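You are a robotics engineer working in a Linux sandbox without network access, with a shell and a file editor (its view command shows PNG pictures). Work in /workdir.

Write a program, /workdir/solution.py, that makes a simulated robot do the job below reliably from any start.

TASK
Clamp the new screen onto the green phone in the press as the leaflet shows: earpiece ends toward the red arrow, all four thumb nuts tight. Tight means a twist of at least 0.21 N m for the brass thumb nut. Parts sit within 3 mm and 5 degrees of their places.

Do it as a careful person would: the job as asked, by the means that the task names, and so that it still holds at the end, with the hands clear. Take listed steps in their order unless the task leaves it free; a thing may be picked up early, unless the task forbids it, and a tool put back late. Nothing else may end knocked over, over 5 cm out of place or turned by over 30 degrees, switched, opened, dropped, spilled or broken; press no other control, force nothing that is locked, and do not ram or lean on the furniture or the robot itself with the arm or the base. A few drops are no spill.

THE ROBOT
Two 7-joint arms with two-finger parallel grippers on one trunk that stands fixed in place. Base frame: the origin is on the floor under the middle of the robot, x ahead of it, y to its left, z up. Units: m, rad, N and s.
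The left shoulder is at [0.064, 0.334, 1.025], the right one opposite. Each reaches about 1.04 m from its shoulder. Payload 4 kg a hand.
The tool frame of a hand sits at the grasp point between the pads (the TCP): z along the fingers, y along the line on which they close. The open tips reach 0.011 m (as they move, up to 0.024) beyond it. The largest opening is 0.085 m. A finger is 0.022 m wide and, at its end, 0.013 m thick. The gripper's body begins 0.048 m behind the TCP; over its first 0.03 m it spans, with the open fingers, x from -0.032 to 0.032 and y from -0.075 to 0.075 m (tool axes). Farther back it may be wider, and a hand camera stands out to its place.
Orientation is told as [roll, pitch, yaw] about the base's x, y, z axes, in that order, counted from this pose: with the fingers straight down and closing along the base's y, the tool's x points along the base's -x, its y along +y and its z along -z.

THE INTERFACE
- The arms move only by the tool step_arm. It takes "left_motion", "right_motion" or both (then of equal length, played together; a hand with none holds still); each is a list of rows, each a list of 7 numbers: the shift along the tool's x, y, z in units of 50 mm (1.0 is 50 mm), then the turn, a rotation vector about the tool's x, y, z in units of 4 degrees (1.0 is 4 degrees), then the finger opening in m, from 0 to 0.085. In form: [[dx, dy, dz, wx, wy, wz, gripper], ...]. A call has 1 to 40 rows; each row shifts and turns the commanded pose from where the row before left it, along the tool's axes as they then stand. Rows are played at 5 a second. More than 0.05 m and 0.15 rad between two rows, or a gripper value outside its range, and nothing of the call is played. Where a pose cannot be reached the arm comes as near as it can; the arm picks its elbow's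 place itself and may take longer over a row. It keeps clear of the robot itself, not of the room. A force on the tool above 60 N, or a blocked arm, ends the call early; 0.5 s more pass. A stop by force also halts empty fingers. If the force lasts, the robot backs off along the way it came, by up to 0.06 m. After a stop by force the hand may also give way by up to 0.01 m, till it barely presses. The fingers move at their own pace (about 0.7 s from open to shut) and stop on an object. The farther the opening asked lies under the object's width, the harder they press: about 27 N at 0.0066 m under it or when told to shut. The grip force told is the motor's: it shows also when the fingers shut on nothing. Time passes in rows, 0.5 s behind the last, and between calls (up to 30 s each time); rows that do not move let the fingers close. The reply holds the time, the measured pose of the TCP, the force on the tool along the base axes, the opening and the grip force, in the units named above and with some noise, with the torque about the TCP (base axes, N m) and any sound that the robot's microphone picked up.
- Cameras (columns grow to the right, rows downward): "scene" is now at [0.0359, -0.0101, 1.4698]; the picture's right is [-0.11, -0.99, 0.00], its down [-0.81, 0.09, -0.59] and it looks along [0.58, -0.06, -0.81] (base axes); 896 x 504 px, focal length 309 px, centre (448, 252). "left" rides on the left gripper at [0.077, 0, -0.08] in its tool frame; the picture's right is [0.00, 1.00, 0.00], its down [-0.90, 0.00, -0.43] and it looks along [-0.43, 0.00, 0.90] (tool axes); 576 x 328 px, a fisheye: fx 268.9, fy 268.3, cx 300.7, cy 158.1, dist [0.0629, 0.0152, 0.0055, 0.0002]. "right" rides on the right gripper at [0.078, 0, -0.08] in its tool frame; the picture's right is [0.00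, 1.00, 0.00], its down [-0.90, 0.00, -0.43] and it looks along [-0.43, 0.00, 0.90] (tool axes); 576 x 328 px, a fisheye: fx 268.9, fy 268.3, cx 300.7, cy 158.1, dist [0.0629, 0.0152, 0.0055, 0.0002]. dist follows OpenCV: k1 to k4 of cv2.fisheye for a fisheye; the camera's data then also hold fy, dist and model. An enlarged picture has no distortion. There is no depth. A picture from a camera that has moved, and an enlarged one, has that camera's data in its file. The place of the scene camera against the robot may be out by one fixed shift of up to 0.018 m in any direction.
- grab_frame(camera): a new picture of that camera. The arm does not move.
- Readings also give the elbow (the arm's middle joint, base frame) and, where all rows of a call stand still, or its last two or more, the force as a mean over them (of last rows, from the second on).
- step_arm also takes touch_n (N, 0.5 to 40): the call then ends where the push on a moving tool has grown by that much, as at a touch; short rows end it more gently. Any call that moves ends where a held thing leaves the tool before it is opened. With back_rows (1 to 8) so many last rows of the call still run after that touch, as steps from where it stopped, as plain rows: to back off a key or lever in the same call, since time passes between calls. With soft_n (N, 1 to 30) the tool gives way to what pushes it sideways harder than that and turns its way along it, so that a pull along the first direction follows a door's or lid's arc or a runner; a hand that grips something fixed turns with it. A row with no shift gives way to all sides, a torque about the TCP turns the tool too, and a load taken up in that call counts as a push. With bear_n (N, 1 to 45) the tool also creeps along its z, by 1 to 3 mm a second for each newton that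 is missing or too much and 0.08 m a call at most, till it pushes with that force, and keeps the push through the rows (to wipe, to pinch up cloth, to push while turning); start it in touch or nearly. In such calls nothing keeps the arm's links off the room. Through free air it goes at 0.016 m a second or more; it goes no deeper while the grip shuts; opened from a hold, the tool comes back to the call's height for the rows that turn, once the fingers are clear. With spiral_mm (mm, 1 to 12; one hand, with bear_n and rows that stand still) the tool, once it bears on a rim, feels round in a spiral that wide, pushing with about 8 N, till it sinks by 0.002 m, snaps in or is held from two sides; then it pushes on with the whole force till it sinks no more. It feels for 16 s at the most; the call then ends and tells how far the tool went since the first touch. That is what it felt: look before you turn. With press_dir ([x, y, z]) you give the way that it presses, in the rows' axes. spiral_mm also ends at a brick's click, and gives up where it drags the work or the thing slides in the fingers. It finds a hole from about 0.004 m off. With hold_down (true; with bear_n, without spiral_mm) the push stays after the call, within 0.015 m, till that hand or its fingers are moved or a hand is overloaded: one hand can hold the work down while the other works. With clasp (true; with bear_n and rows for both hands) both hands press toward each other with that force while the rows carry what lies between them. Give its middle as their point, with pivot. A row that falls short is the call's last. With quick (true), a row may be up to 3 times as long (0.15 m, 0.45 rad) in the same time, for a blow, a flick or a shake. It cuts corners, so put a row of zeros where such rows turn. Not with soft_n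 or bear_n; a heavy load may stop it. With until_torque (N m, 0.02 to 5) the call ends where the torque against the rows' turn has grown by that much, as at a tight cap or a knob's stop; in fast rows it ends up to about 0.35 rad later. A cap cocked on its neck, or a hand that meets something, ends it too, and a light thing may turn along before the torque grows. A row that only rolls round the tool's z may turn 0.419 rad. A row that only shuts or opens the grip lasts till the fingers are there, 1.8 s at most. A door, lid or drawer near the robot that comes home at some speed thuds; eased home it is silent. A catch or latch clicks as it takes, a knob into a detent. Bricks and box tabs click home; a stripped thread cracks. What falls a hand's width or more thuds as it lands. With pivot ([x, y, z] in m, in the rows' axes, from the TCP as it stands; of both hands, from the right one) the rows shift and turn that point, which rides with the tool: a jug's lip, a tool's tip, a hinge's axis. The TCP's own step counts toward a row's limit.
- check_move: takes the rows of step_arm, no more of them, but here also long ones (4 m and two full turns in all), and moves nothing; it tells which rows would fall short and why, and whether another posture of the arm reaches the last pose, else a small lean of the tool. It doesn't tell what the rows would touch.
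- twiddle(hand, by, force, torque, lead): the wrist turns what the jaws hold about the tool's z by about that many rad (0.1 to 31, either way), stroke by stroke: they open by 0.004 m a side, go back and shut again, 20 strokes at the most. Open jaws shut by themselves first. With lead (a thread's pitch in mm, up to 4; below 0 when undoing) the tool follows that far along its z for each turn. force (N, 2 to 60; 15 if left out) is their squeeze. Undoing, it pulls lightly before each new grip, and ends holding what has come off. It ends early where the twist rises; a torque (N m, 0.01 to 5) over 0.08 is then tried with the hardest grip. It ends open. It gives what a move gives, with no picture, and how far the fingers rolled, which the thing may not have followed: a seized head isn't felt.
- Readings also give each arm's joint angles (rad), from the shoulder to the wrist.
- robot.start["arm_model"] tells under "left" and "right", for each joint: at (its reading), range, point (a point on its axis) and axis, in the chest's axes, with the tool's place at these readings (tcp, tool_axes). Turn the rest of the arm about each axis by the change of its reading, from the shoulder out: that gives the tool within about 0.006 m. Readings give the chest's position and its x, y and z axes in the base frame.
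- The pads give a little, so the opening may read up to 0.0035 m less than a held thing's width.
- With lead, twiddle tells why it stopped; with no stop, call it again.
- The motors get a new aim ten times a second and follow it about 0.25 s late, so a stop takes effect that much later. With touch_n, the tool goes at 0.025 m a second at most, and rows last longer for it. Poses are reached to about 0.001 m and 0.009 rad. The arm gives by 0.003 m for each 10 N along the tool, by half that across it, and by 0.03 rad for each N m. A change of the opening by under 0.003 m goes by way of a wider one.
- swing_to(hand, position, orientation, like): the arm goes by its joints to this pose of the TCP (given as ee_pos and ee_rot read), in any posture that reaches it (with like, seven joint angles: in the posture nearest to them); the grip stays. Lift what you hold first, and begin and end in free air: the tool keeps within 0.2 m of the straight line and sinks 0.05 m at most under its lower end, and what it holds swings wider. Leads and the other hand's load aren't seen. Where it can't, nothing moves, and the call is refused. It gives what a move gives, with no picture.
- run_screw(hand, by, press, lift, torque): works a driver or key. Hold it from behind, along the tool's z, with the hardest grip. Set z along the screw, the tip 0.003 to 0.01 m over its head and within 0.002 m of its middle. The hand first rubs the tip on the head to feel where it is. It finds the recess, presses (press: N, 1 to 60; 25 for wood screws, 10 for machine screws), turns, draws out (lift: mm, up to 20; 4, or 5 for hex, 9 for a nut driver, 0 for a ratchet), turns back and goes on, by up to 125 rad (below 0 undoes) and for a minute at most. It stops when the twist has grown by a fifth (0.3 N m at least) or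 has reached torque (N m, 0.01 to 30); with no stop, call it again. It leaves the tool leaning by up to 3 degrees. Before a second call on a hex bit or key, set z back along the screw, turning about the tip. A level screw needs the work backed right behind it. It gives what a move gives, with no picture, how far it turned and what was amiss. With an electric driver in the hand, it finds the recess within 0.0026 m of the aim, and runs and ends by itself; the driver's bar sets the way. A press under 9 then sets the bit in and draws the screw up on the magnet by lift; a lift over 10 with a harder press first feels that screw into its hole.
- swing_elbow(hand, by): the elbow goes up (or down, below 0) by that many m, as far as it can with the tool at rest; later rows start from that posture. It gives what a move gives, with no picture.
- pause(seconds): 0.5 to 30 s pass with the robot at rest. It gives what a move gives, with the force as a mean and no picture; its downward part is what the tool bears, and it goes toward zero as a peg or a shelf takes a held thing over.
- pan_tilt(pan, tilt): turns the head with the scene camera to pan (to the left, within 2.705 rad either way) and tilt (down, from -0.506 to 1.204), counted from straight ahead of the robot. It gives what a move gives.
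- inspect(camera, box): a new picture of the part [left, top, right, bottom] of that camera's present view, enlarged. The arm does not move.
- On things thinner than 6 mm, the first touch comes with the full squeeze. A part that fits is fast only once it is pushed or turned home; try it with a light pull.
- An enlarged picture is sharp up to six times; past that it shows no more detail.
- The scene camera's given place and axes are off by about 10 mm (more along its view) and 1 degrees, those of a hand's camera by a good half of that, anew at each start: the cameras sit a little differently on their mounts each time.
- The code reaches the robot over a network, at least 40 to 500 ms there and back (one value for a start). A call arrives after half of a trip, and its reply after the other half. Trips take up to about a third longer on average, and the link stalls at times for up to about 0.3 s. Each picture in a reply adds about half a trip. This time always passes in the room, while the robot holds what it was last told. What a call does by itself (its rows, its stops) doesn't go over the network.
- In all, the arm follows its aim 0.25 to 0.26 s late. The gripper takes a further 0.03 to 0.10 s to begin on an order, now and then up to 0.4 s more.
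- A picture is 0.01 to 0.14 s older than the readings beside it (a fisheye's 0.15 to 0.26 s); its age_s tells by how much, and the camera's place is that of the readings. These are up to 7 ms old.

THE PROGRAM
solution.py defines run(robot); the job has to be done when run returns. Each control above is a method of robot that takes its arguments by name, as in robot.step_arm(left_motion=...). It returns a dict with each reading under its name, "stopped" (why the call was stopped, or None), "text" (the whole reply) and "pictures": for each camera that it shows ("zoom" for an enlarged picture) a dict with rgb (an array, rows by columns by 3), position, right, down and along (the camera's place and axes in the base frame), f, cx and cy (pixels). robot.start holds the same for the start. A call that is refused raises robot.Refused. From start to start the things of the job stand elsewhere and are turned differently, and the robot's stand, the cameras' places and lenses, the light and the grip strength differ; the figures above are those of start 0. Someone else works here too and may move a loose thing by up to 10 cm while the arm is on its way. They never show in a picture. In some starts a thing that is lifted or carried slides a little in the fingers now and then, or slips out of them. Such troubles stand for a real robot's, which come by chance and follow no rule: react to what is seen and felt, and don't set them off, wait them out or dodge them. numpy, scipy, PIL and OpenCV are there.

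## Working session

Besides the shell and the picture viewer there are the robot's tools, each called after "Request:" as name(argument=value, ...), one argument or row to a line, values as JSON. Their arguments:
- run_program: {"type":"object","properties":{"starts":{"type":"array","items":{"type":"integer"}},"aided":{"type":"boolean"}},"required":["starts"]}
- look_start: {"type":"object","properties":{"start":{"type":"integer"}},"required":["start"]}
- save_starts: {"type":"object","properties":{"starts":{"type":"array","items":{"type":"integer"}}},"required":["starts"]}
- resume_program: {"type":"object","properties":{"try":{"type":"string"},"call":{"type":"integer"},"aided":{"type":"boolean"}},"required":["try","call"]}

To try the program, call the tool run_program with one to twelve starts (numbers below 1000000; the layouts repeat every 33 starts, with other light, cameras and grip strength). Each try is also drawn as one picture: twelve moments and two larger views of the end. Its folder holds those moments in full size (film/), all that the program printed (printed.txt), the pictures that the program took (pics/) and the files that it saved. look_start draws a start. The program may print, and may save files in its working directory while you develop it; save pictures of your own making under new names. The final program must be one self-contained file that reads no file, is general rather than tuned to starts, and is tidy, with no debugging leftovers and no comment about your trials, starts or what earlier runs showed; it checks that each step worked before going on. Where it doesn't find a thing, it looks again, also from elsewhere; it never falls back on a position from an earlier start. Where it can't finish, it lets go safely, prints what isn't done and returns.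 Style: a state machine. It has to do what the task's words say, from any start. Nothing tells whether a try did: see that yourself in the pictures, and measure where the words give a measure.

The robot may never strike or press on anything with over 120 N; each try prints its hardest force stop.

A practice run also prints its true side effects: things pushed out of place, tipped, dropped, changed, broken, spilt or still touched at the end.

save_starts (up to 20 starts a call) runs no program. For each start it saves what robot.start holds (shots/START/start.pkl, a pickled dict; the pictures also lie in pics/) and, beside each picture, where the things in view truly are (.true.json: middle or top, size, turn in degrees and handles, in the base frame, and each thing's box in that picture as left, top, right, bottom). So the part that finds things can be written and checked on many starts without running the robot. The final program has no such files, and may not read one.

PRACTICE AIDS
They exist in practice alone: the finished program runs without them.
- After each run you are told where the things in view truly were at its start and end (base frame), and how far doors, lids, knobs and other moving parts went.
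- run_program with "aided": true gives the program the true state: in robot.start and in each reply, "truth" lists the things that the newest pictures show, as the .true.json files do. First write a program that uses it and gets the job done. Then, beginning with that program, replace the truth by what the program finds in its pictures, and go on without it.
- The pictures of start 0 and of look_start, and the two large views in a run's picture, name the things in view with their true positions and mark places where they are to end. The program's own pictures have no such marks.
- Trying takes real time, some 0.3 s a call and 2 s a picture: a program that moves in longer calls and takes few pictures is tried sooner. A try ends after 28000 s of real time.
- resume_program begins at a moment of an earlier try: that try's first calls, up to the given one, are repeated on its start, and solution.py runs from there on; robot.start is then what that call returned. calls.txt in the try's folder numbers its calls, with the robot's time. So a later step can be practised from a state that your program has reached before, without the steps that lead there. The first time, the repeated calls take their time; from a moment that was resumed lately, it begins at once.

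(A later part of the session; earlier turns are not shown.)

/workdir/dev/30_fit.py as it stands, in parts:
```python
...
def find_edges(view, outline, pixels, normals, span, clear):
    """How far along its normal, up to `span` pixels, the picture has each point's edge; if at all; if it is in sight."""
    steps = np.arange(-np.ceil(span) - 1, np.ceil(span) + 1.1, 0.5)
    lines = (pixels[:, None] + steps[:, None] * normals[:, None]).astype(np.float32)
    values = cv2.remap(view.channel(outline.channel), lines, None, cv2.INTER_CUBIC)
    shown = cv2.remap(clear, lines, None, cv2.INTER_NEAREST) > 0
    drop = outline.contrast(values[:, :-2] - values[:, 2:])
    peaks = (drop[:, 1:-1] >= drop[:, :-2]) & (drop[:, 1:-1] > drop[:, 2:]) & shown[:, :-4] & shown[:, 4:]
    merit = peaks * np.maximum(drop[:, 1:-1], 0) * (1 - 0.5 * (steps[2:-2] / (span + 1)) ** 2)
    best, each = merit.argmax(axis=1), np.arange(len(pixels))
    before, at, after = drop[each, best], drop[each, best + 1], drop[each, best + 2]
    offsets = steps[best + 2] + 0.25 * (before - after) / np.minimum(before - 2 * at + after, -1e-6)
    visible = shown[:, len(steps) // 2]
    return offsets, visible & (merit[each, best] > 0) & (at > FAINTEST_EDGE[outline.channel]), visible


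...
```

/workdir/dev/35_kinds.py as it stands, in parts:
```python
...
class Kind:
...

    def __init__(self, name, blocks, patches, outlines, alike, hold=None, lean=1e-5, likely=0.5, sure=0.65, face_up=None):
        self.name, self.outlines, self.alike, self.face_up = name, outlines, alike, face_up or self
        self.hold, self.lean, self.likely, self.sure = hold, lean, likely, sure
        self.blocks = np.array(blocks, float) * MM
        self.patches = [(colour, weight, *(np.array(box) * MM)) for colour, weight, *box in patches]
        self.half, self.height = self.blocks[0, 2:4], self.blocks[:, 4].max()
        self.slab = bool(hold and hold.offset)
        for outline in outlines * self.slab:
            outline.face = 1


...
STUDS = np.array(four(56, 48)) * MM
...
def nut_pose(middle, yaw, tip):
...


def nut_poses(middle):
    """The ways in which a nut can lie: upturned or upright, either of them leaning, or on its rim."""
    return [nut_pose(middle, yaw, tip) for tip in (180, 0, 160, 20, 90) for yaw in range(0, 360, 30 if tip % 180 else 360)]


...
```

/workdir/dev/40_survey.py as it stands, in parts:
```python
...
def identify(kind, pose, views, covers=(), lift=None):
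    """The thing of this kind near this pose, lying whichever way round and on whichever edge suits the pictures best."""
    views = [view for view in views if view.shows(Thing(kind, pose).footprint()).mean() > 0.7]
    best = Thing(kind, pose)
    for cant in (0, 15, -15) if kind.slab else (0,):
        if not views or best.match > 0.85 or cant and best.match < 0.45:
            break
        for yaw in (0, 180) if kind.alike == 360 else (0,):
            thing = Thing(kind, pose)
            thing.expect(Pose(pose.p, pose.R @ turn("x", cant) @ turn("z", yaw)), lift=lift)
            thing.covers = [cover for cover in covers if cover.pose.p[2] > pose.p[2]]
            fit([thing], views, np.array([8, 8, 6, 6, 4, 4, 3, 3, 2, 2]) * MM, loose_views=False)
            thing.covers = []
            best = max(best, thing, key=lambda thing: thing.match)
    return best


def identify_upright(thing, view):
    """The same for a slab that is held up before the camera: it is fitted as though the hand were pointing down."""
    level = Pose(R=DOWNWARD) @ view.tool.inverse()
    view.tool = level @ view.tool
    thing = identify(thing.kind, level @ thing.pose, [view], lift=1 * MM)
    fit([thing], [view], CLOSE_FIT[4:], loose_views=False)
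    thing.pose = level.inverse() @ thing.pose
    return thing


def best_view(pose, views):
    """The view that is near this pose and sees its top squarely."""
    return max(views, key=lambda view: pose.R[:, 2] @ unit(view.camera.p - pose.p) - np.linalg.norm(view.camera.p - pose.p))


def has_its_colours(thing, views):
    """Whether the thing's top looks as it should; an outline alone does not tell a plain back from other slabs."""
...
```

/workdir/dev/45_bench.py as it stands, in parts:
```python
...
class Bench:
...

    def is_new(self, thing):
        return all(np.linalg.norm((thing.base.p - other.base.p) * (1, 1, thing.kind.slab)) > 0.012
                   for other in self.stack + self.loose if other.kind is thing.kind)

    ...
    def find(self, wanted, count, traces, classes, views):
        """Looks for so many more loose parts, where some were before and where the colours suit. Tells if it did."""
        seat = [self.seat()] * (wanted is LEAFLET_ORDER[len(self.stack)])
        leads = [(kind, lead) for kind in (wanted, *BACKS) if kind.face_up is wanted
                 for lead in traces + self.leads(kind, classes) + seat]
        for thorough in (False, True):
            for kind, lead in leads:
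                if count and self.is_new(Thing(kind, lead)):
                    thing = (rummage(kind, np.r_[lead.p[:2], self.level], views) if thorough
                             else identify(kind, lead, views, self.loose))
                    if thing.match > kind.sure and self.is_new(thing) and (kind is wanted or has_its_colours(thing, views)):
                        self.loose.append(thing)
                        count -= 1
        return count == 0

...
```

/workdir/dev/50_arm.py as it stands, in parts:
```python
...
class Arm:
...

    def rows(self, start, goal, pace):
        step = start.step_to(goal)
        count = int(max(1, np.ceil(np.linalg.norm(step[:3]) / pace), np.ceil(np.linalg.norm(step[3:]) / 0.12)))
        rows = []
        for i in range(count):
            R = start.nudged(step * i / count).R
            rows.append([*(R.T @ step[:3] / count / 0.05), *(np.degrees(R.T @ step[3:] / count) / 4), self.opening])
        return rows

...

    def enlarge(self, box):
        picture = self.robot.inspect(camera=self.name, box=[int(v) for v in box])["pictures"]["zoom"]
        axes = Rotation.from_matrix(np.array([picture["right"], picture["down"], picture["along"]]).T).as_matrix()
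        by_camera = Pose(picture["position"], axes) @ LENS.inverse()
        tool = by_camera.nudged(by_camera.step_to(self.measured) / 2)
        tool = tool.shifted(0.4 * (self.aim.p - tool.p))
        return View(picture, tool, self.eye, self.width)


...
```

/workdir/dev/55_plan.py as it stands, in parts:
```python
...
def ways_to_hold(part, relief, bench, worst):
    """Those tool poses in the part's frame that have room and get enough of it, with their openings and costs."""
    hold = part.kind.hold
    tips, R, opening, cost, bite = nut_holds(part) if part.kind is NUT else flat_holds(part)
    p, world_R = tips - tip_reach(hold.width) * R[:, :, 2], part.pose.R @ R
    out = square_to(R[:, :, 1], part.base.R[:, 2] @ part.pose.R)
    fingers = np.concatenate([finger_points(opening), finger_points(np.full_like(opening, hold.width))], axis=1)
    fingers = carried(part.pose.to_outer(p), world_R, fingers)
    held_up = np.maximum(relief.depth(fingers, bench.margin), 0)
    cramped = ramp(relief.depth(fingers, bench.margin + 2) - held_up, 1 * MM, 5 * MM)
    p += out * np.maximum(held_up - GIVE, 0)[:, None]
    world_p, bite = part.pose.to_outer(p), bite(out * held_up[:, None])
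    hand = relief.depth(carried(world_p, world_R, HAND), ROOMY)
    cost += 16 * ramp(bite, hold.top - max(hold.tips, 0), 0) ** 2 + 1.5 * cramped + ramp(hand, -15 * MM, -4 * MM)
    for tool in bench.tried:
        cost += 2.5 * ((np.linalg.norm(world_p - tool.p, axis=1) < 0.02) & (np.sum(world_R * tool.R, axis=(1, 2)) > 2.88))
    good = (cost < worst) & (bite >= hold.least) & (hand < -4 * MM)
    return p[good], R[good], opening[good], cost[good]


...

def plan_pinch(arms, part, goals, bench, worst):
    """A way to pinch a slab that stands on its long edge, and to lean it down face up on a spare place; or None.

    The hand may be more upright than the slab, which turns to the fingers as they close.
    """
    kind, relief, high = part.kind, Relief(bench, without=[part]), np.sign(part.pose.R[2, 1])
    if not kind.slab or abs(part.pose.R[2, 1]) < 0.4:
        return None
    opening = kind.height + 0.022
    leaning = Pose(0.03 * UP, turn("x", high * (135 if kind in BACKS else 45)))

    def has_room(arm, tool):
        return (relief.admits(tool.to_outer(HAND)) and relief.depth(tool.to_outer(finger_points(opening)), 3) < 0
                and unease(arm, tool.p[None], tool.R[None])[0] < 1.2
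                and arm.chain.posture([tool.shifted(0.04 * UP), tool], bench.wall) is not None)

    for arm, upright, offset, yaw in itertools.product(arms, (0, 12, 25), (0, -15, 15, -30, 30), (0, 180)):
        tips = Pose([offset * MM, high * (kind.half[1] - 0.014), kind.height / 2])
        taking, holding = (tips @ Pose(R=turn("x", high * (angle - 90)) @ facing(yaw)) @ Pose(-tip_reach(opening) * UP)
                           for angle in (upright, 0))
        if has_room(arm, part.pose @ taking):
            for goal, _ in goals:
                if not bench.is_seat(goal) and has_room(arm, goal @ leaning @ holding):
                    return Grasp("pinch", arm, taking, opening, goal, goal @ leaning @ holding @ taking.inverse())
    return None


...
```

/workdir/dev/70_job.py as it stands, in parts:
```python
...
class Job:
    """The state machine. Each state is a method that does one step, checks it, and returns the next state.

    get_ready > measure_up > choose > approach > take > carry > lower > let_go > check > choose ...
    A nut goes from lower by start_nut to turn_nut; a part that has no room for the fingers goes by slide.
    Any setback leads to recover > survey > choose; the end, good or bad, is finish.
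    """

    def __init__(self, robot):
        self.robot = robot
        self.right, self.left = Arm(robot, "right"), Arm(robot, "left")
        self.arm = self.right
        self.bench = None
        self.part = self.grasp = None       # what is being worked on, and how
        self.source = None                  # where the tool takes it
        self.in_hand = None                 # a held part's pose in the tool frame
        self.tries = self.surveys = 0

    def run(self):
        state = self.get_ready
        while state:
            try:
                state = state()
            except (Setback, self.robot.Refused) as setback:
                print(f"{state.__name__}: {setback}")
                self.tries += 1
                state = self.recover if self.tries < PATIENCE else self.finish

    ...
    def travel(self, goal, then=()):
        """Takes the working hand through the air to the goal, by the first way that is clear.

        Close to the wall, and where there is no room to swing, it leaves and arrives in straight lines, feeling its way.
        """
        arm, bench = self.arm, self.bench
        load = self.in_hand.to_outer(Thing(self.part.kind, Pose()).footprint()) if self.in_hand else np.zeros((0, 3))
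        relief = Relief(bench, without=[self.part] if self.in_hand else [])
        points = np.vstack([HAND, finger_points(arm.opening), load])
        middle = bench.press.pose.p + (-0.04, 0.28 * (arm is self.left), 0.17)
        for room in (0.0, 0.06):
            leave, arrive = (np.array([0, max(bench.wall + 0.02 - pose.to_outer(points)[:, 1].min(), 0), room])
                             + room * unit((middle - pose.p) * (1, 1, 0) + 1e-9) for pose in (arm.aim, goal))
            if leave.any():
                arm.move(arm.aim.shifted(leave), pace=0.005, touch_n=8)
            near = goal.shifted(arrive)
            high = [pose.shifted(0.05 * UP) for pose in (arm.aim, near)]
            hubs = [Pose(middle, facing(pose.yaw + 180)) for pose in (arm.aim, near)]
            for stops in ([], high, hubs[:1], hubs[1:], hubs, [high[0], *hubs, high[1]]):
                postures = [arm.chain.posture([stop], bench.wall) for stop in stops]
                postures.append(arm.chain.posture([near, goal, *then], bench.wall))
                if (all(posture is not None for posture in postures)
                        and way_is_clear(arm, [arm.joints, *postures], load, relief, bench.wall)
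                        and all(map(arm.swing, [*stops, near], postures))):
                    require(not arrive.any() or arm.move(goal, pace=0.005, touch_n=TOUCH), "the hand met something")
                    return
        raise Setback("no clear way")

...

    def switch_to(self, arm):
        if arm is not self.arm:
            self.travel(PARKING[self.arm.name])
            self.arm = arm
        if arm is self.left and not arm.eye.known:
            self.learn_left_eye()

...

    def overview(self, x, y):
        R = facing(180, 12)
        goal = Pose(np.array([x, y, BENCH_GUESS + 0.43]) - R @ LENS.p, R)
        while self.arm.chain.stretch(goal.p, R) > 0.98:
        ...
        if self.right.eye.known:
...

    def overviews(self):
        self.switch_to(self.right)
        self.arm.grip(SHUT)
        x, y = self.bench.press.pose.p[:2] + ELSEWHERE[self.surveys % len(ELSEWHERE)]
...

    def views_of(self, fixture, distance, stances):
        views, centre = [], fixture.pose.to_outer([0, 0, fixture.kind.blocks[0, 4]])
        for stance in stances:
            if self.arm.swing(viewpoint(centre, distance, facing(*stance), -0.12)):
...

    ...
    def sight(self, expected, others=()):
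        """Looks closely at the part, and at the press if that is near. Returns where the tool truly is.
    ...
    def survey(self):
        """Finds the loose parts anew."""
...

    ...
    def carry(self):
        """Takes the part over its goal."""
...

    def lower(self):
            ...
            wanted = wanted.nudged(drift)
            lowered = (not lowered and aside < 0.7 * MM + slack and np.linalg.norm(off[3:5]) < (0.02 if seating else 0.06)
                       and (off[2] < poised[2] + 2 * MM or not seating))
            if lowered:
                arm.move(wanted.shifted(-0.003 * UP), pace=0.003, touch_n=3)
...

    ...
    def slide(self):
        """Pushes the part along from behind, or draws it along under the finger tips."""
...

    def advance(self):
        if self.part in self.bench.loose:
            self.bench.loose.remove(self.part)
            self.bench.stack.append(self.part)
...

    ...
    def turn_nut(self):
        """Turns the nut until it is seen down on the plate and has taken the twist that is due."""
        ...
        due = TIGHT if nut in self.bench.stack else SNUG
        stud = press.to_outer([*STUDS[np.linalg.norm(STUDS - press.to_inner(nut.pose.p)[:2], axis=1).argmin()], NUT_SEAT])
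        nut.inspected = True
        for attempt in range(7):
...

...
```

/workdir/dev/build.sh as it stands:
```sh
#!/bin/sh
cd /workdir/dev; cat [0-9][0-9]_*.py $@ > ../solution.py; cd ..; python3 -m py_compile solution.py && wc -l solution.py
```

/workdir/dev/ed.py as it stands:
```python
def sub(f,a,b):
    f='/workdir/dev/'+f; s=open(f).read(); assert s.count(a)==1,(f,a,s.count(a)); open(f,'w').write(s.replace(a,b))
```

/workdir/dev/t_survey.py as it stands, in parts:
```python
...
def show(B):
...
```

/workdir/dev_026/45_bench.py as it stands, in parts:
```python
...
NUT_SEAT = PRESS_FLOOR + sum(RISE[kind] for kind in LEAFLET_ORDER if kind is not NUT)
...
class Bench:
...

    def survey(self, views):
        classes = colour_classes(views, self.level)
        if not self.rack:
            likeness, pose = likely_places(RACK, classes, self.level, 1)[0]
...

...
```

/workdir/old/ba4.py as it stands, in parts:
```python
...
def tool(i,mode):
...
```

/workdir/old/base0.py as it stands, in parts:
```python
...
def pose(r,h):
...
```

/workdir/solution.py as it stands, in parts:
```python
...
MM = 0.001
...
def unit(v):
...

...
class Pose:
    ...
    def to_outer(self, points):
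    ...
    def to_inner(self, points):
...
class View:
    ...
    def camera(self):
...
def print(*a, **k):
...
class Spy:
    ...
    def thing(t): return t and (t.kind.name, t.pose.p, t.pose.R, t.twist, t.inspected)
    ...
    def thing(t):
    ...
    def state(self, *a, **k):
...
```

```bash
cd /workdir/dev && python3 - <<'E'
from ed import sub
sub('30_fit.py','''    """How far along its normal, up to `span` pixels, the picture has each point's edge; if at all; if it is in sight."""''',
'''    """For each point: how far along its normal (up to `span` pixels) the edge is, if there is one, if it can show."""''')
sub('35_kinds.py','''    def __init__(self, name, blocks, patches, outlines, alike, hold=None, lean=1e-5, likely=0.5, sure=0.65, face_up=None):''',
'''    def __init__(self, name, blocks, patches, outlines, alike,
                 hold=None, lean=1e-5, likely=0.5, sure=0.65, face_up=None):''')
sub('35_kinds.py','''    return [nut_pose(middle, yaw, tip) for tip in (180, 0, 160, 20, 90) for yaw in range(0, 360, 30 if tip % 180 else 360)]''',
'''    return [nut_pose(middle, yaw, tip) for tip in (180, 0, 160, 20, 90)
            for yaw in range(0, 360, 30 if tip % 180 else 360)]''')
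sub('40_survey.py','''    """The thing of this kind near this pose, lying whichever way round and on whichever edge suits the pictures best."""''',
'''    """The thing of this kind near this pose, lying whichever way round and at whichever cant suits the pictures."""''')
sub('40_survey.py','''    """The same for a slab that is held up before the camera: it is fitted as though the hand were pointing down."""''',
'''    """Identifies a slab that is held up before the camera: it is fitted as though the hand were pointing down."""''')
sub('40_survey.py','''    return max(views, key=lambda view: pose.R[:, 2] @ unit(view.camera.p - pose.p) - np.linalg.norm(view.camera.p - pose.p))''',
'''    sights = np.array([view.camera.p for view in views]) - pose.p
    return views[np.argmax(unit(sights) @ pose.R[:, 2] - np.linalg.norm(sights, axis=1))]''')
sub('45_bench.py','''                    if thing.match > kind.sure and self.is_new(thing) and (kind is wanted or has_its_colours(thing, views)):
''','''                    if (thing.match > kind.sure and self.is_new(thing)
                            and (kind is wanted or has_its_colours(thing, views))):
''')
sub('55_plan.py','''        cost += 2.5 * ((np.linalg.norm(world_p - tool.p, axis=1) < 0.02) & (np.sum(world_R * tool.R, axis=(1, 2)) > 2.88))
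''','''        turned_alike = np.sum(world_R * tool.R, axis=(1, 2)) > 1 + 2 * np.cos(np.radians(20))
        cost += 2.5 * (turned_alike & (np.linalg.norm(world_p - tool.p, axis=1) < 0.02))
''')
sub('70_job.py','''        Close to the wall, and where there is no room to swing, it leaves and arrives in straight lines, feeling its way.
''','''        Near the wall, and where there is no room to swing, it leaves and arrives in straight lines, feeling its way.
''')
sub('70_job.py','''            lowered = (not lowered and aside < 0.7 * MM + slack and np.linalg.norm(off[3:5]) < (0.02 if seating else 0.06)
                       and (off[2] < poised[2] + 2 * MM or not seating))
''','''            lined_up = aside < 0.7 * MM + slack and np.linalg.norm(off[3:5]) < (0.02 if seating else 0.06)
            lowered = not lowered and lined_up and (off[2] < poised[2] + 2 * MM or not seating)
''')
sub('70_job.py','''        stud = press.to_outer([*STUDS[np.linalg.norm(STUDS - press.to_inner(nut.pose.p)[:2], axis=1).argmin()], NUT_SEAT])
''','''        nearest = np.linalg.norm(STUDS - press.to_inner(nut.pose.p)[:2], axis=1).argmin()
        stud = press.to_outer([*STUDS[nearest], NUT_SEAT])
''')
sub('70_job.py','''    A nut goes from lower by start_nut to turn_nut; a part that has no room for the fingers goes by slide.
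''','''    A nut goes from lower by start_nut to turn_nut; when all four are snug, each is tightened by revisit > turn_nut.
    A part that leaves no room for the fingers goes by slide, one that stands on edge by lay_flat,
    and one that lies face down from take by present > take_over to carry.
''')
sub('70_job.py','''        self.tries = self.surveys = 0

''','''        self.tries = self.surveys = 0
        self.troubles = Setback, robot.Refused, ValueError, cv2.error       # the last two: a picture of no use

''')
sub('70_job.py','''            except (Setback, self.robot.Refused) as setback:
                print(f"{state.__name__}: {setback}")''','''            except self.troubles as setback:
                print(f"{state.__name__}: {setback}")''')
sub('70_job.py','''        except (Setback, self.robot.Refused) as setback:
            print(f"finish: {setback}")''','''        except self.troubles as setback:
            print(f"finish: {setback}")''')
E
awk 'length>120{print FILENAME":"FNR": "length}' [0-9]*.py; ./build.sh; cat > t_unused.py <<'E'
import ast,re,collections
src=open('/workdir/solution.py').read(); tree=ast.parse(src)
words=collections.Counter(re.findall(r'[A-Za-z_]\w*',src))
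for n in ast.walk(tree):
    if isinstance(n,(ast.FunctionDef,ast.ClassDef)) and words[n.name]<2 and not n.name.startswith('__'): print('unused def',n.name)
for n in tree.body:
    if isinstance(n,ast.Assign):
        for t in ast.walk(n):
            if isinstance(t,ast.Name) and isinstance(t.ctx,ast.Store) and words[t.id]<2: print('unused global',t.id)
loads={n.attr for n in ast.walk(tree) if isinstance(n,ast.Attribute) and isinstance(n.ctx,ast.Load)}
print('attrs never read',{n.attr for n in ast.walk(tree) if isinstance(n,ast.Attribute) and isinstance(n.ctx,ast.Store)}-loads)
for f in ast.walk(tree):
    if isinstance(f,ast.FunctionDef):
        st={n.id for n in ast.walk(f) if isinstance(n,ast.Name) and isinstance(n.ctx,ast.Store)}|{a.arg for a in f.args.args}
        ld={n.id for n in ast.walk(f) if isinstance(n,ast.Name) and isinstance(n.ctx,ast.Load)}
        if st-ld-{'_','self'}: print(f.name,'unused',st-ld-{'_','self'})
        if not ast.get_docstring(f) and len(f.body)>4 and f.name!='__init__': print('  no doc',f.name)
import builtins
defined={n.id for n in ast.walk(tree) if isinstance(n,ast.Name) and isinstance(n.ctx,ast.Store)}|{n.name for n in ast.walk(tree) if isinstance(n,(ast.FunctionDef,ast.ClassDef))}|{n.arg for n in ast.walk(tree) if isinstance(n,ast.arg)}|{(a.asname or a.name) for n in ast.walk(tree) if isinstance(n,(ast.Import,ast.ImportFrom)) for a in n.names}|set(dir(builtins))|{n.name for n in ast.walk(tree) if isinstance(n,ast.ExceptHandler)}
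print('undefined',{n.id for n in ast.walk(tree) if isinstance(n,ast.Name)}-defined)
E
python3 t_unused.py; for c in orange blue green red brass glass grey pale dark bench light; do echo -n "$c $(grep -c "\"$c\"" ../solution.py); "; done
```

```text
2066 solution.py
attrs never read set()
likely_places unused {'layer'}
plan_pinch unused {'worst'}
  no doc shows
  no doc survey
  no doc rows
  no doc enlarge
  no doc overview
  no doc overviews
undefined set()
orange 3; blue 5; green 5; red 6; brass 3; glass 3; grey 6; pale 7; dark 5; bench 4; light 21; 
```

```bash
cd /workdir/dev && python3 - <<'E'
from ed import sub
sub('45_bench.py','''    def survey(self, views):
''','''    def survey(self, views):
        """Finds the rack, the parts that are still wanted and the clutter in these overviews."""
''')
sub('45_bench.py','''    def is_new(self, thing):
''','''    def is_new(self, thing):
        """Whether this is not one of the parts that are known already."""
''')
sub('50_arm.py','''    def rows(self, start, goal, pace):
''','''    def rows(self, start, goal, pace):
        """The rows of a straight line, none longer than `pace`."""
''')
sub('50_arm.py','''    def enlarge(self, box):
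''','''    def enlarge(self, box):
        """An enlarged picture; its tool pose is a blend of the camera's data, the reading and the command."""
''')
sub('70_job.py','''    def overview(self, x, y):
''','''    def overview(self, x, y):
        """A picture of the bench from high over this place."""
''')
sub('70_job.py','''    def overviews(self):
''','''    def overviews(self):
        """Three pictures that cover the work place, taken from other spots each time within one step."""
''')
sub('70_job.py','''    def views_of(self, fixture, distance, stances):
''','''    def views_of(self, fixture, distance, stances):
        """Close pictures of the press or the rack, with the hand at these (yaw, pitch, roll)."""
''')
sub('70_job.py','''    def switch_to(self, arm):
''','''    def switch_to(self, arm):
        """Makes this the working arm, and parks the other."""
''')
sub('70_job.py','''    def advance(self):
''','''    def advance(self):
        """Counts one step of the leaflet as done."""
''')
sub('55_plan.py','def plan_pinch(arms, part, goals, bench, worst):','def plan_pinch(arms, part, goals, bench, _):')
E
cat > x_nutchaos.py <<'E'
CHANCE = {'pad': 0, 'phone': 0, 'screen': 0, 'plate': 0, 'nut': 0.8}
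E
./build.sh debug.py x_chaos.py x_nutchaos.py
```

```text
2251 solution.py
```

Request:
run_program(
  starts=[33,36,39,40,45,49],
  aided=true,
)

```text
start 33: the program ran to its end; ended at 2329 s after 662 calls; force stops 0; side effects: none; picture: runs/041_start33/film.png
truly, at the start (base frame, m): orange rubber pad middle [0.515, 0.048, 0.753], turned -89.0 degrees; screenless green phone middle [0.465, -0.073, 0.755], turned -120.0 degrees; white-edged new screen middle [0.696, -0.161, 0.748], turned -180.0 degrees; orange rubber pad middle [0.701, 0.096, 0.75], turned 95.0 degrees; clear press plate middle [0.605, -0.386, 0.757], turned -99.0 degrees; brass thumb nut middle [0.755, -0.209, 0.747], turned 131.0 degrees; brass thumb nut middle [0.469, -0.42, 0.747], turned 179.0 degrees; brass thumb nut middle [0.468, -0.203, 0.747], turned 161.0 degrees; brass thumb nut middle [0.466, -0.346, 0.747], turned 31.0 degrees; flip phone middle [0.5, 0.245, 0.748], turned -86.0 degrees
truly, at the end (base frame, m): orange rubber pad middle [0.58, -0.165, 0.754], turned -90.0 degrees; screenless green phone middle [0.58, -0.164, 0.761], turned -90.0 degrees; white-edged new screen middle [0.581, -0.164, 0.765], turned -90.0 degrees; orange rubber pad middle [0.58, -0.165, 0.769], turned 90.0 degrees; clear press plate middle [0.579, -0.164, 0.789], turned -90.0 degrees; brass thumb nut middle [0.524, -0.117, 0.787], turned -83.0 degrees; brass thumb nut middle [0.636, -0.213, 0.787], turned -119.0 degrees; brass thumb nut middle [0.636, -0.117, 0.787], turned -179.0 degrees; brass thumb nut middle [0.524, -0.213, 0.787], turned 10.0 degrees; mailer right front ear middle [0.461, 0.43, 0.741], turned to -0.0 degrees (shut 90.0, open 0.0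); flip phone middle [0.5, 0.245, 0.748], turned -86.0 degrees; mailer right inner wall middle [0.545, 0.359, 0.741], turned to 0.0 degrees (shut 90.0, open 0.0); mailer right wall top middle [0.545, 0.39, 0.741], turned to 0.0 degrees (shut 90.0, open 0.0); mailer right outer wall middle [0.545, 0.423, 0.741], turned to -0.0 degrees (shut 90.0, open 0.0); mailer front wall middle [0.46, 0.545, 0.741], turned to 0.0 degrees (shut 90.0, open 0.0); mailer middle [0.545, 0.545, 0.741], turned -90.0 degrees
truly, parts that move: mailer right front ear turns from 90 (shut) to 0 (open) degrees: -0 at the start, -0 to -0 on the way, -0 at the end; mailer right inner wall turns from 90 (shut) to 0 (open) degrees: 0 at the start, 0 to 0 on the way, 0 at the end; mailer right wall top turns from 90 (shut) to 0 (open) degrees: 0 at the start, 0 to 0 on the way, 0 at the end; mailer right outer wall turns from 90 (shut) to 0 (open) degrees: -0 at the start, -0 to -0 on the way, -0 at the end; mailer front wall turns from 90 (shut) to 0 (open) degrees: 0 at the start, 0 to 0 on the way, 0 at the end; mailer right back ear turns from 90 (shut) to 0 (open) degrees: 0 at the start, 0 to 0 on the way, 0 at the end; mailer right lid wing turns from 90 (shut) to 0 (open) degrees: 0 at the start, 0 to 0 on the way, 0 at the end
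@196 DROP nut 28  true [ 708. -133.  747.] tilt 180 yaw -96.0
@197 lower: the nut has left the fingers
@266 DROP nut 100  true [ 484. -302.  747.] tilt 0 yaw 31.0
@267 lower: the nut has left the fingers
@329 no drop stopped (right hand): the held thing left the tool; the commanded pose is now the measured one
@330 lower: the nut has left the fingers
@370 carry: stopped (right hand): the arm was blocked (upper arm on something outside); the commanded pose is now t
@432 DROP nut 80  true [ 613. -135.  787.] tilt 0 yaw -62.0
@435 lower: the nut has left the fingers
@535 DROP nut 48  true [542. -65. 757.] tilt 90 yaw -153.0
@536 lower: the nut has left the fingers
@662 Done: the press is loaded and its four nuts are tight.

start 36: the program ran to its end; ended at 1944 s after 510 calls; force stops 0; side effects: none; picture: runs/041_start36/film.png
truly, at the start (base frame, m): orange rubber pad middle [0.449, 0.048, 0.752], turned 44.0 degrees; screenless green phone middle [0.461, -0.081, 0.755], turned -90.0 degrees; white-edged new screen middle [0.677, -0.136, 0.748], turned -167.0 degrees; orange rubber pad middle [0.618, 0.036, 0.751], turned 39.0 degrees; clear press plate middle [0.636, -0.442, 0.757], turned -177.0 degrees; brass thumb nut middle [0.494, -0.434, 0.747], turned 119.0 degrees; brass thumb nut middle [0.384, -0.161, 0.747], turned 91.0 degrees; brass thumb nut middle [0.4, -0.244, 0.747], turned -9.0 degrees; brass thumb nut middle [0.503, -0.517, 0.747], turned -69.0 degrees; flip phone middle [0.45, 0.195, 0.748], turned -86.0 degrees; travel charger middle [0.569, 0.194, 0.748], turned -96.0 degrees
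truly, at the end (base frame, m): orange rubber pad middle [0.53, -0.216, 0.769], turned 90.0 degrees; screenless green phone middle [0.53, -0.215, 0.761], turned -90.0 degrees; white-edged new screen middle [0.53, -0.215, 0.765], turned -90.0 degrees; orange rubber pad middle [0.53, -0.215, 0.754], turned 90.0 degrees; clear press plate middle [0.53, -0.215, 0.789], turned 90.0 degrees; brass thumb nut middle [0.474, -0.263, 0.787], turned 146.0 degrees; brass thumb nut middle [0.067, -0.148, 0.053], turned -78.0 degrees; brass thumb nut middle [0.586, -0.167, 0.787], turned 24.0 degrees; brass thumb nut middle [0.586, -0.263, 0.787], turned -84.0 degrees; mailer right front ear middle [0.411, 0.38, 0.741], turned to -0.0 degrees (shut 90.0, open 0.0); mailer front wall middle [0.41, 0.495, 0.741], turned to 0.0 degrees (shut 90.0, open 0.0); mailer right outer wall middle [0.495, 0.372, 0.741], turned to -0.0 degrees (shut 90.0, open 0.0); mailer right wall top middle [0.495, 0.34, 0.741], turned to 0.0 degrees (shut 90.0, open 0.0); mailer right inner wall middle [0.495, 0.308, 0.741], turned to 0.0 degrees (shut 90.0, open 0.0); flip phone middle [0.45, 0.195, 0.748], turned -86.0 degrees; mailer middle [0.495, 0.495, 0.741], turned -90.0 degrees
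truly, parts that move: mailer right front ear turns from 90 (shut) to 0 (open) degrees: -0 at the start, -0 to -0 on the way, -0 at the end; mailer front wall turns from 90 (shut) to 0 (open) degrees: 0 at the start, 0 to 0 on the way, 0 at the end; mailer right outer wall turns from 90 (shut) to 0 (open) degrees: -0 at the start, -0 to -0 on the way, -0 at the end; mailer right wall top turns from 90 (shut) to 0 (open) degrees: 0 at the start, 0 to 0 on the way, 0 at the end; mailer right inner wall turns from 90 (shut) to 0 (open) degrees: 0 at the start, 0 to 0 on the way, 0 at the end
@183 DROP nut 13  true [ 586. -167.  787.] tilt 0 yaw 24.0
@184 lower: the nut has left the fingers
@200 take: the nut did not come up
@278 DROP nut 52  true [ 586. -167.  787.] tilt 0 yaw 24.0
@281 lower: the nut has left the fingers
@296 approach: the nut is not where it should be
@318 carry: stopped (right hand): the held thing left the tool; the commanded pose is now the measured one
@326 choose: the nut is not in sight
@414 choose: no way to take the nut
@422 choose: the nut is not in sight
@432 approach: the nut is not where it should be
@440 choose: the nut is not in sight
@450 approach: the nut is not where it should be
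@458 choose: the nut is not in sight
@482 approach: the nut is not where it should be
@490 choose: the nut is not in sight
@500 approach: the nut is not where it should be
@508 choose: the nut is not in sight
@509 Not done: a nut is not in place, a nut is not tight, a nut is not tight, a nut is not tight

start 39: the program ran to its end; ended at 2287 s after 636 calls; force stops 0; side effects: none; picture: runs/041_start39/film.png
truly, at the start (base frame, m): orange rubber pad middle [0.568, -0.189, 0.754], turned -168.0 degrees; screenless green phone middle [0.493, -0.38, 0.744], turned -51.0 degrees; white-edged new screen middle [0.733, -0.122, 0.747], turned -172.0 degrees; orange rubber pad middle [0.602, 0.086, 0.748], turned 50.0 degrees; clear press plate middle [0.693, -0.402, 0.757], turned -4.0 degrees; brass thumb nut middle [0.439, -0.493, 0.747], turned 30.0 degrees; brass thumb nut middle [0.749, -0.284, 0.747], turned 13.0 degrees; brass thumb nut middle [0.443, -0.21, 0.747], turned -97.0 degrees; brass thumb nut middle [0.529, -0.484, 0.747], turned 93.0 degrees; flip phone middle [0.5, 0.195, 0.748], turned -86.0 degrees; travel charger middle [0.619, 0.194, 0.748], turned -96.0 degrees; earphones middle [0.715, 0.195, 0.748], turned -87.0 degrees
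truly, at the end (base frame, m): orange rubber pad middle [0.58, -0.215, 0.754], turned -90.0 degrees; screenless green phone middle [0.58, -0.215, 0.761], turned -90.0 degrees; white-edged new screen middle [0.581, -0.214, 0.765], turned -90.0 degrees; orange rubber pad middle [0.58, -0.214, 0.769], turned -90.0 degrees; clear press plate middle [0.58, -0.214, 0.789], turned -90.0 degrees; brass thumb nut middle [0.636, -0.263, 0.787], turned -40.0 degrees; brass thumb nut middle [0.566, -0.161, 0.759], turned -49.0 degrees; brass thumb nut middle [0.636, -0.167, 0.787], turned -61.0 degrees; brass thumb nut middle [0.524, -0.263, 0.787], turned 10.0 degrees; mailer right front ear middle [0.461, 0.38, 0.741], turned to -0.0 degrees (shut 90.0, open 0.0); mailer front wall middle [0.46, 0.495, 0.741], turned to 0.0 degrees (shut 90.0, open 0.0); mailer right outer wall middle [0.545, 0.373, 0.741], turned to -0.0 degrees (shut 90.0, open 0.0); mailer right wall top middle [0.545, 0.34, 0.741], turned to 0.0 degrees (shut 90.0, open 0.0); mailer right inner wall middle [0.545, 0.309, 0.741], turned to 0.0 degrees (shut 90.0, open 0.0); flip phone middle [0.5, 0.195, 0.748], turned -86.0 degrees; mailer middle [0.545, 0.495, 0.741], turned -90.0 degrees
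truly, parts that move: mailer right front ear turns from 90 (shut) to 0 (open) degrees: -0 at the start, -0 to -0 on the way, -0 at the end; mailer front wall turns from 90 (shut) to 0 (open) degrees: 0 at the start, 0 to 0 on the way, 0 at the end; mailer right outer wall turns from 90 (shut) to 0 (open) degrees: -0 at the start, -0 to -0 on the way, -0 at the end; mailer right wall top turns from 90 (shut) to 0 (open) degrees: 0 at the start, 0 to 0 on the way, 0 at the end; mailer right inner wall turns from 90 (shut) to 0 (open) degrees: 0 at the start, 0 to 0 on the way, 0 at the end; mailer right back ear turns from 90 (shut) to 0 (open) degrees: 0 at the start, 0 to 0 on the way, 0 at the end
@59 take: the phone did not come up
@114 take: the screen is not between the fingers
@173 approach: the plate is not where it should be
@217 DROP nut 48  true [ 664. -164.  759.] tilt 180 yaw 126.0
@218 lower: the nut has left the fingers
@361 DROP nut 21  true [ 616. -243.  787.] tilt 0 yaw -45.0
@364 lower: the nut has left the fingers
@428 lower: the nut is not where it should be
@476 lower: the nut will not go in
@543 take: the nut did not come up
@565 DROP nut 64  true [ 563. -157.  759.] tilt 180 yaw -46.0
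@566 lower: the nut has left the fingers
@578 approach: the nut is not where it should be
@586 choose: no way to take the nut
@596 approach: the nut is not where it should be
@635 choose: no way to take the nut
@636 Not done: a nut is not in place, a nut is not tight, a nut is not tight, a nut is not tight

start 40: the program ran to its end; ended at 1940 s after 511 calls; force stops 0; side effects: none; picture: runs/041_start40/film.png
truly, at the start (base frame, m): orange rubber pad middle [0.501, 0.104, 0.75], turned -53.0 degrees; screenless green phone middle [0.547, -0.06, 0.756], turned -165.0 degrees; white-edged new screen middle [0.718, -0.18, 0.748], turned 48.0 degrees; orange rubber pad middle [0.719, 0.125, 0.745], turned 25.0 degrees; clear press plate middle [0.69, -0.386, 0.757], turned -85.0 degrees; brass thumb nut middle [0.451, -0.342, 0.747], turned 169.0 degrees; brass thumb nut middle [0.457, -0.229, 0.747], turned 42.0 degrees; brass thumb nut middle [0.629, -0.281, 0.747], turned -160.0 degrees; brass thumb nut middle [0.539, -0.353, 0.747], turned 129.0 degrees; flip phone middle [0.5, 0.245, 0.748], turned -86.0 degrees; travel charger middle [0.619, 0.244, 0.748], turned -96.0 degrees; earphones middle [0.715, 0.245, 0.748], turned -87.0 degrees; mailer right inner wall middle [0.545, 0.358, 0.741], turned to 0.0 degrees (shut 90.0, open 0.0); mailer right wall top middle [0.545, 0.39, 0.741], turned to 0.0 degrees (shut 90.0, open 0.0); mailer right outer wall middle [0.545, 0.422, 0.741], turned to -0.0 degrees (shut 90.0, open 0.0)
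truly, at the end (base frame, m): orange rubber pad middle [0.58, -0.165, 0.754], turned -90.0 degrees; screenless green phone middle [0.58, -0.165, 0.761], turned -90.0 degrees; white-edged new screen middle [0.58, -0.165, 0.765], turned -90.0 degrees; orange rubber pad middle [0.58, -0.165, 0.769], turned 90.0 degrees; clear press plate middle [0.58, -0.165, 0.789], turned -90.0 degrees; brass thumb nut middle [0.636, -0.213, 0.787], turned 63.0 degrees; brass thumb nut middle [0.524, -0.117, 0.787], turned 7.0 degrees; brass thumb nut middle [0.636, -0.117, 0.787], turned -79.0 degrees; brass thumb nut middle [0.524, -0.213, 0.787], turned 108.0 degrees; mailer right front ear middle [0.461, 0.43, 0.741], turned to -0.0 degrees (shut 90.0, open 0.0); flip phone middle [0.5, 0.245, 0.748], turned -86.0 degrees; mailer right inner wall middle [0.545, 0.358, 0.741], turned to 0.0 degrees (shut 90.0, open 0.0); mailer right wall top middle [0.545, 0.39, 0.741], turned to 0.0 degrees (shut 90.0, open 0.0); mailer right outer wall middle [0.545, 0.422, 0.741], turned to -0.0 degrees (shut 90.0, open 0.0); mailer front wall middle [0.46, 0.545, 0.741], turned to 0.0 degrees (shut 90.0, open 0.0); mailer middle [0.545, 0.545, 0.741], turned -90.0 degrees
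truly, parts that move: mailer right inner wall turns from 90 (shut) to 0 (open) degrees: 0 at the start, 0 to 0 on the way, 0 at the end; mailer right wall top turns from 90 (shut) to 0 (open) degrees: 0 at the start, 0 to 0 on the way, 0 at the end; mailer right outer wall turns from 90 (shut) to 0 (open) degrees: -0 at the start, -0 to -0 on the way, -0 at the end; mailer right front ear turns from 90 (shut) to 0 (open) degrees: -0 at the start, -0 to -0 on the way, -0 at the end; mailer front wall turns from 90 (shut) to 0 (open) degrees: 0 at the start, 0 to 0 on the way, 0 at the end; mailer right lid wing turns from 90 (shut) to 0 (open) degrees: 0 at the start, 0 to 0 on the way, 0 at the end; mailer right back ear turns from 90 (shut) to 0 (open) degrees: 0 at the start, 0 to 0 on the way, 0 at the end
@92 lower: the screen sits badly in the fingers
@113 carry: stopped (right hand): the held thing left the tool; the commanded pose is now the measured one
@199 DROP nut 15  true [ 636. -131.  789.] tilt 11 yaw -74.0
@200 lower: the nut has left the fingers
@267 DROP nut 97  true [ 453. -203.  747.] tilt 180 yaw -32.0
@268 lower: the nut has left the fingers
@333 DROP nut 53  true [ 597. -266.  747.] tilt 0 yaw 179.0
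@336 lower: the nut has left the fingers
@508 Done: the press is loaded and its four nuts are tight.

start 45: the program ran to its end; ended at 1753 s after 517 calls; force stops 0; side effects: none; picture: runs/041_start45/film.png
truly, at the start (base frame, m): orange rubber pad middle [0.667, 0.153, 0.742], turned 89.0 degrees; screenless green phone middle [0.446, -0.138, 0.751], turned 16.0 degrees; white-edged new screen middle [0.595, -0.019, 0.752], turned 98.0 degrees; orange rubber pad middle [0.456, 0.012, 0.752], turned 151.0 degrees; clear press plate middle [0.688, -0.346, 0.757], turned 23.0 degrees; brass thumb nut middle [0.534, -0.306, 0.747], turned 10.0 degrees; brass thumb nut middle [0.519, -0.449, 0.747], turned 41.0 degrees; brass thumb nut middle [0.751, -0.145, 0.747], turned -159.0 degrees; brass thumb nut middle [0.483, -0.378, 0.747], turned 177.0 degrees; flip phone middle [0.5, 0.245, 0.748], turned -86.0 degrees; travel charger middle [0.619, 0.244, 0.748], turned -96.0 degrees; earphones middle [0.715, 0.245, 0.748], turned -87.0 degrees
truly, at the end (base frame, m): orange rubber pad middle [0.58, -0.165, 0.769], turned 90.0 degrees; screenless green phone middle [0.581, -0.164, 0.761], turned -90.0 degrees; white-edged new screen middle [0.581, -0.165, 0.765], turned -90.0 degrees; orange rubber pad middle [0.58, -0.165, 0.754], turned 90.0 degrees; clear press plate middle [0.58, -0.165, 0.789], turned 90.0 degrees; brass thumb nut middle [0.524, -0.117, 0.787], turned 172.0 degrees; brass thumb nut middle [0.636, -0.213, 0.787], turned -68.0 degrees; brass thumb nut middle [0.636, -0.117, 0.787], turned 137.0 degrees; brass thumb nut middle [0.524, -0.213, 0.787], turned 156.0 degrees; mailer right front ear middle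 [0.461, 0.43, 0.741], turned to -0.0 degrees (shut 90.0, open 0.0); flip phone middle [0.5, 0.245, 0.748], turned -86.0 degrees; mailer right inner wall middle [0.545, 0.359, 0.741], turned to 0.0 degrees (shut 90.0, open 0.0); mailer right wall top middle [0.545, 0.39, 0.741], turned to 0.0 degrees (shut 90.0, open 0.0); mailer right outer wall middle [0.545, 0.423, 0.741], turned to -0.0 degrees (shut 90.0, open 0.0); mailer front wall middle [0.46, 0.545, 0.741], turned to 0.0 degrees (shut 90.0, open 0.0); mailer middle [0.545, 0.545, 0.741], turned -90.0 degrees
truly, parts that move: mailer right front ear turns from 90 (shut) to 0 (open) degrees: -0 at the start, -0 to -0 on the way, -0 at the end; mailer right inner wall turns from 90 (shut) to 0 (open) degrees: 0 at the start, 0 to 0 on the way, 0 at the end; mailer right wall top turns from 90 (shut) to 0 (open) degrees: 0 at the start, 0 to 0 on the way, 0 at the end; mailer right outer wall turns from 90 (shut) to 0 (open) degrees: -0 at the start, -0 to -0 on the way, -0 at the end; mailer front wall turns from 90 (shut) to 0 (open) degrees: 0 at the start, 0 to 0 on the way, 0 at the end; mailer right back ear turns from 90 (shut) to 0 (open) degrees: 0 at the start, 0 to 0 on the way, 0 at the end; mailer right lid wing turns from 90 (shut) to 0 (open) degrees: 0 at the start, 0 to 0 on the way, 0 at the end
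@162 DROP nut 28  true [ 692. -135.  747.] tilt 0 yaw 116.0
@163 lower: the nut has left the fingers
@225 DROP nut 88  true [ 548. -247.  747.] tilt 180 yaw -53.0
@226 lower: the nut has left the fingers
@309 DROP nut 19  true [ 619. -214.  787.] tilt 0 yaw -44.0
@312 lower: the nut has left the fingers
@413 DROP nut 40  true [548. -79. 750.] tilt 18 yaw -129.0
@414 lower: the nut has left the fingers
@517 Done: the press is loaded and its four nuts are tight.

start 49: the program ran to its end; ended at 2183 s after 640 calls; force stops 0; side effects: none; picture: runs/041_start49/film.png
truly, at the start (base frame, m): orange rubber pad middle [0.463, 0.138, 0.748], turned 172.0 degrees; screenless green phone middle [0.466, -0.064, 0.755], turned -122.0 degrees; white-edged new screen middle [0.661, -0.062, 0.751], turned 14.0 degrees; orange rubber pad middle [0.642, 0.096, 0.75], turned 21.0 degrees; clear press plate middle [0.689, -0.319, 0.757], turned 119.0 degrees; brass thumb nut middle [0.444, -0.261, 0.747], turned 113.0 degrees; brass thumb nut middle [0.492, -0.426, 0.747], turned 137.0 degrees; brass thumb nut middle [0.452, -0.318, 0.747], turned 68.0 degrees; brass thumb nut middle [0.75, -0.189, 0.747], turned -87.0 degrees; flip phone middle [0.5, 0.245, 0.748], turned -86.0 degrees; travel charger middle [0.619, 0.244, 0.748], turned -96.0 degrees
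truly, at the end (base frame, m): orange rubber pad middle [0.58, -0.166, 0.769], turned 90.0 degrees; screenless green phone middle [0.58, -0.165, 0.761], turned -90.0 degrees; white-edged new screen middle [0.58, -0.165, 0.765], turned -90.0 degrees; orange rubber pad middle [0.58, -0.165, 0.754], turned 90.0 degrees; clear press plate middle [0.58, -0.165, 0.789], turned 90.0 degrees; brass thumb nut middle [0.636, -0.117, 0.787], turned 134.0 degrees; brass thumb nut middle [0.524, -0.213, 0.787], turned 40.0 degrees; brass thumb nut middle [0.636, -0.213, 0.787], turned 11.0 degrees; brass thumb nut middle [0.524, -0.117, 0.787], turned 157.0 degrees; mailer right front ear middle [0.461, 0.43, 0.741], turned to -0.0 degrees (shut 90.0, open 0.0); flip phone middle [0.5, 0.245, 0.748], turned -86.0 degrees; mailer right inner wall middle [0.545, 0.358, 0.741], turned to 0.0 degrees (shut 90.0, open 0.0); mailer right wall top middle [0.545, 0.39, 0.741], turned to 0.0 degrees (shut 90.0, open 0.0); mailer right outer wall middle [0.545, 0.422, 0.741], turned to -0.0 degrees (shut 90.0, open 0.0); mailer front wall middle [0.46, 0.545, 0.741], turned to 0.0 degrees (shut 90.0, open 0.0); mailer middle [0.545, 0.545, 0.741], turned -90.0 degrees
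truly, parts that move: mailer right front ear turns from 90 (shut) to 0 (open) degrees: -0 at the start, -0 to -0 on the way, -0 at the end; mailer right inner wall turns from 90 (shut) to 0 (open) degrees: 0 at the start, 0 to 0 on the way, 0 at the end; mailer right wall top turns from 90 (shut) to 0 (open) degrees: 0 at the start, 0 to 0 on the way, 0 at the end; mailer right outer wall turns from 90 (shut) to 0 (open) degrees: -0 at the start, -0 to -0 on the way, -0 at the end; mailer front wall turns from 90 (shut) to 0 (open) degrees: 0 at the start, 0 to 0 on the way, 0 at the end; mailer right back ear turns from 90 (shut) to 0 (open) degrees: 0 at the start, 0 to 0 on the way, 0 at the end
@146 DROP nut 79  true [ 702. -189.  747.] tilt 180 yaw 66.0
@147 lower: the nut has left the fingers
@217 DROP nut 44  true [ 501. -246.  753.] tilt 154 yaw -68.0
@220 lower: the nut has left the fingers
@298 take: the fingers met something by the nut
@401 DROP nut 12  true [ 627. -166.  787.] tilt 0 yaw 21.0
@404 lower: the nut has left the fingers
@504 DROP nut 72  true [ 524. -213.  787.] tilt 0 yaw 59.0
@505 lower: the nut has left the fingers
@640 Done: the press is loaded and its four nuts are tight.
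```

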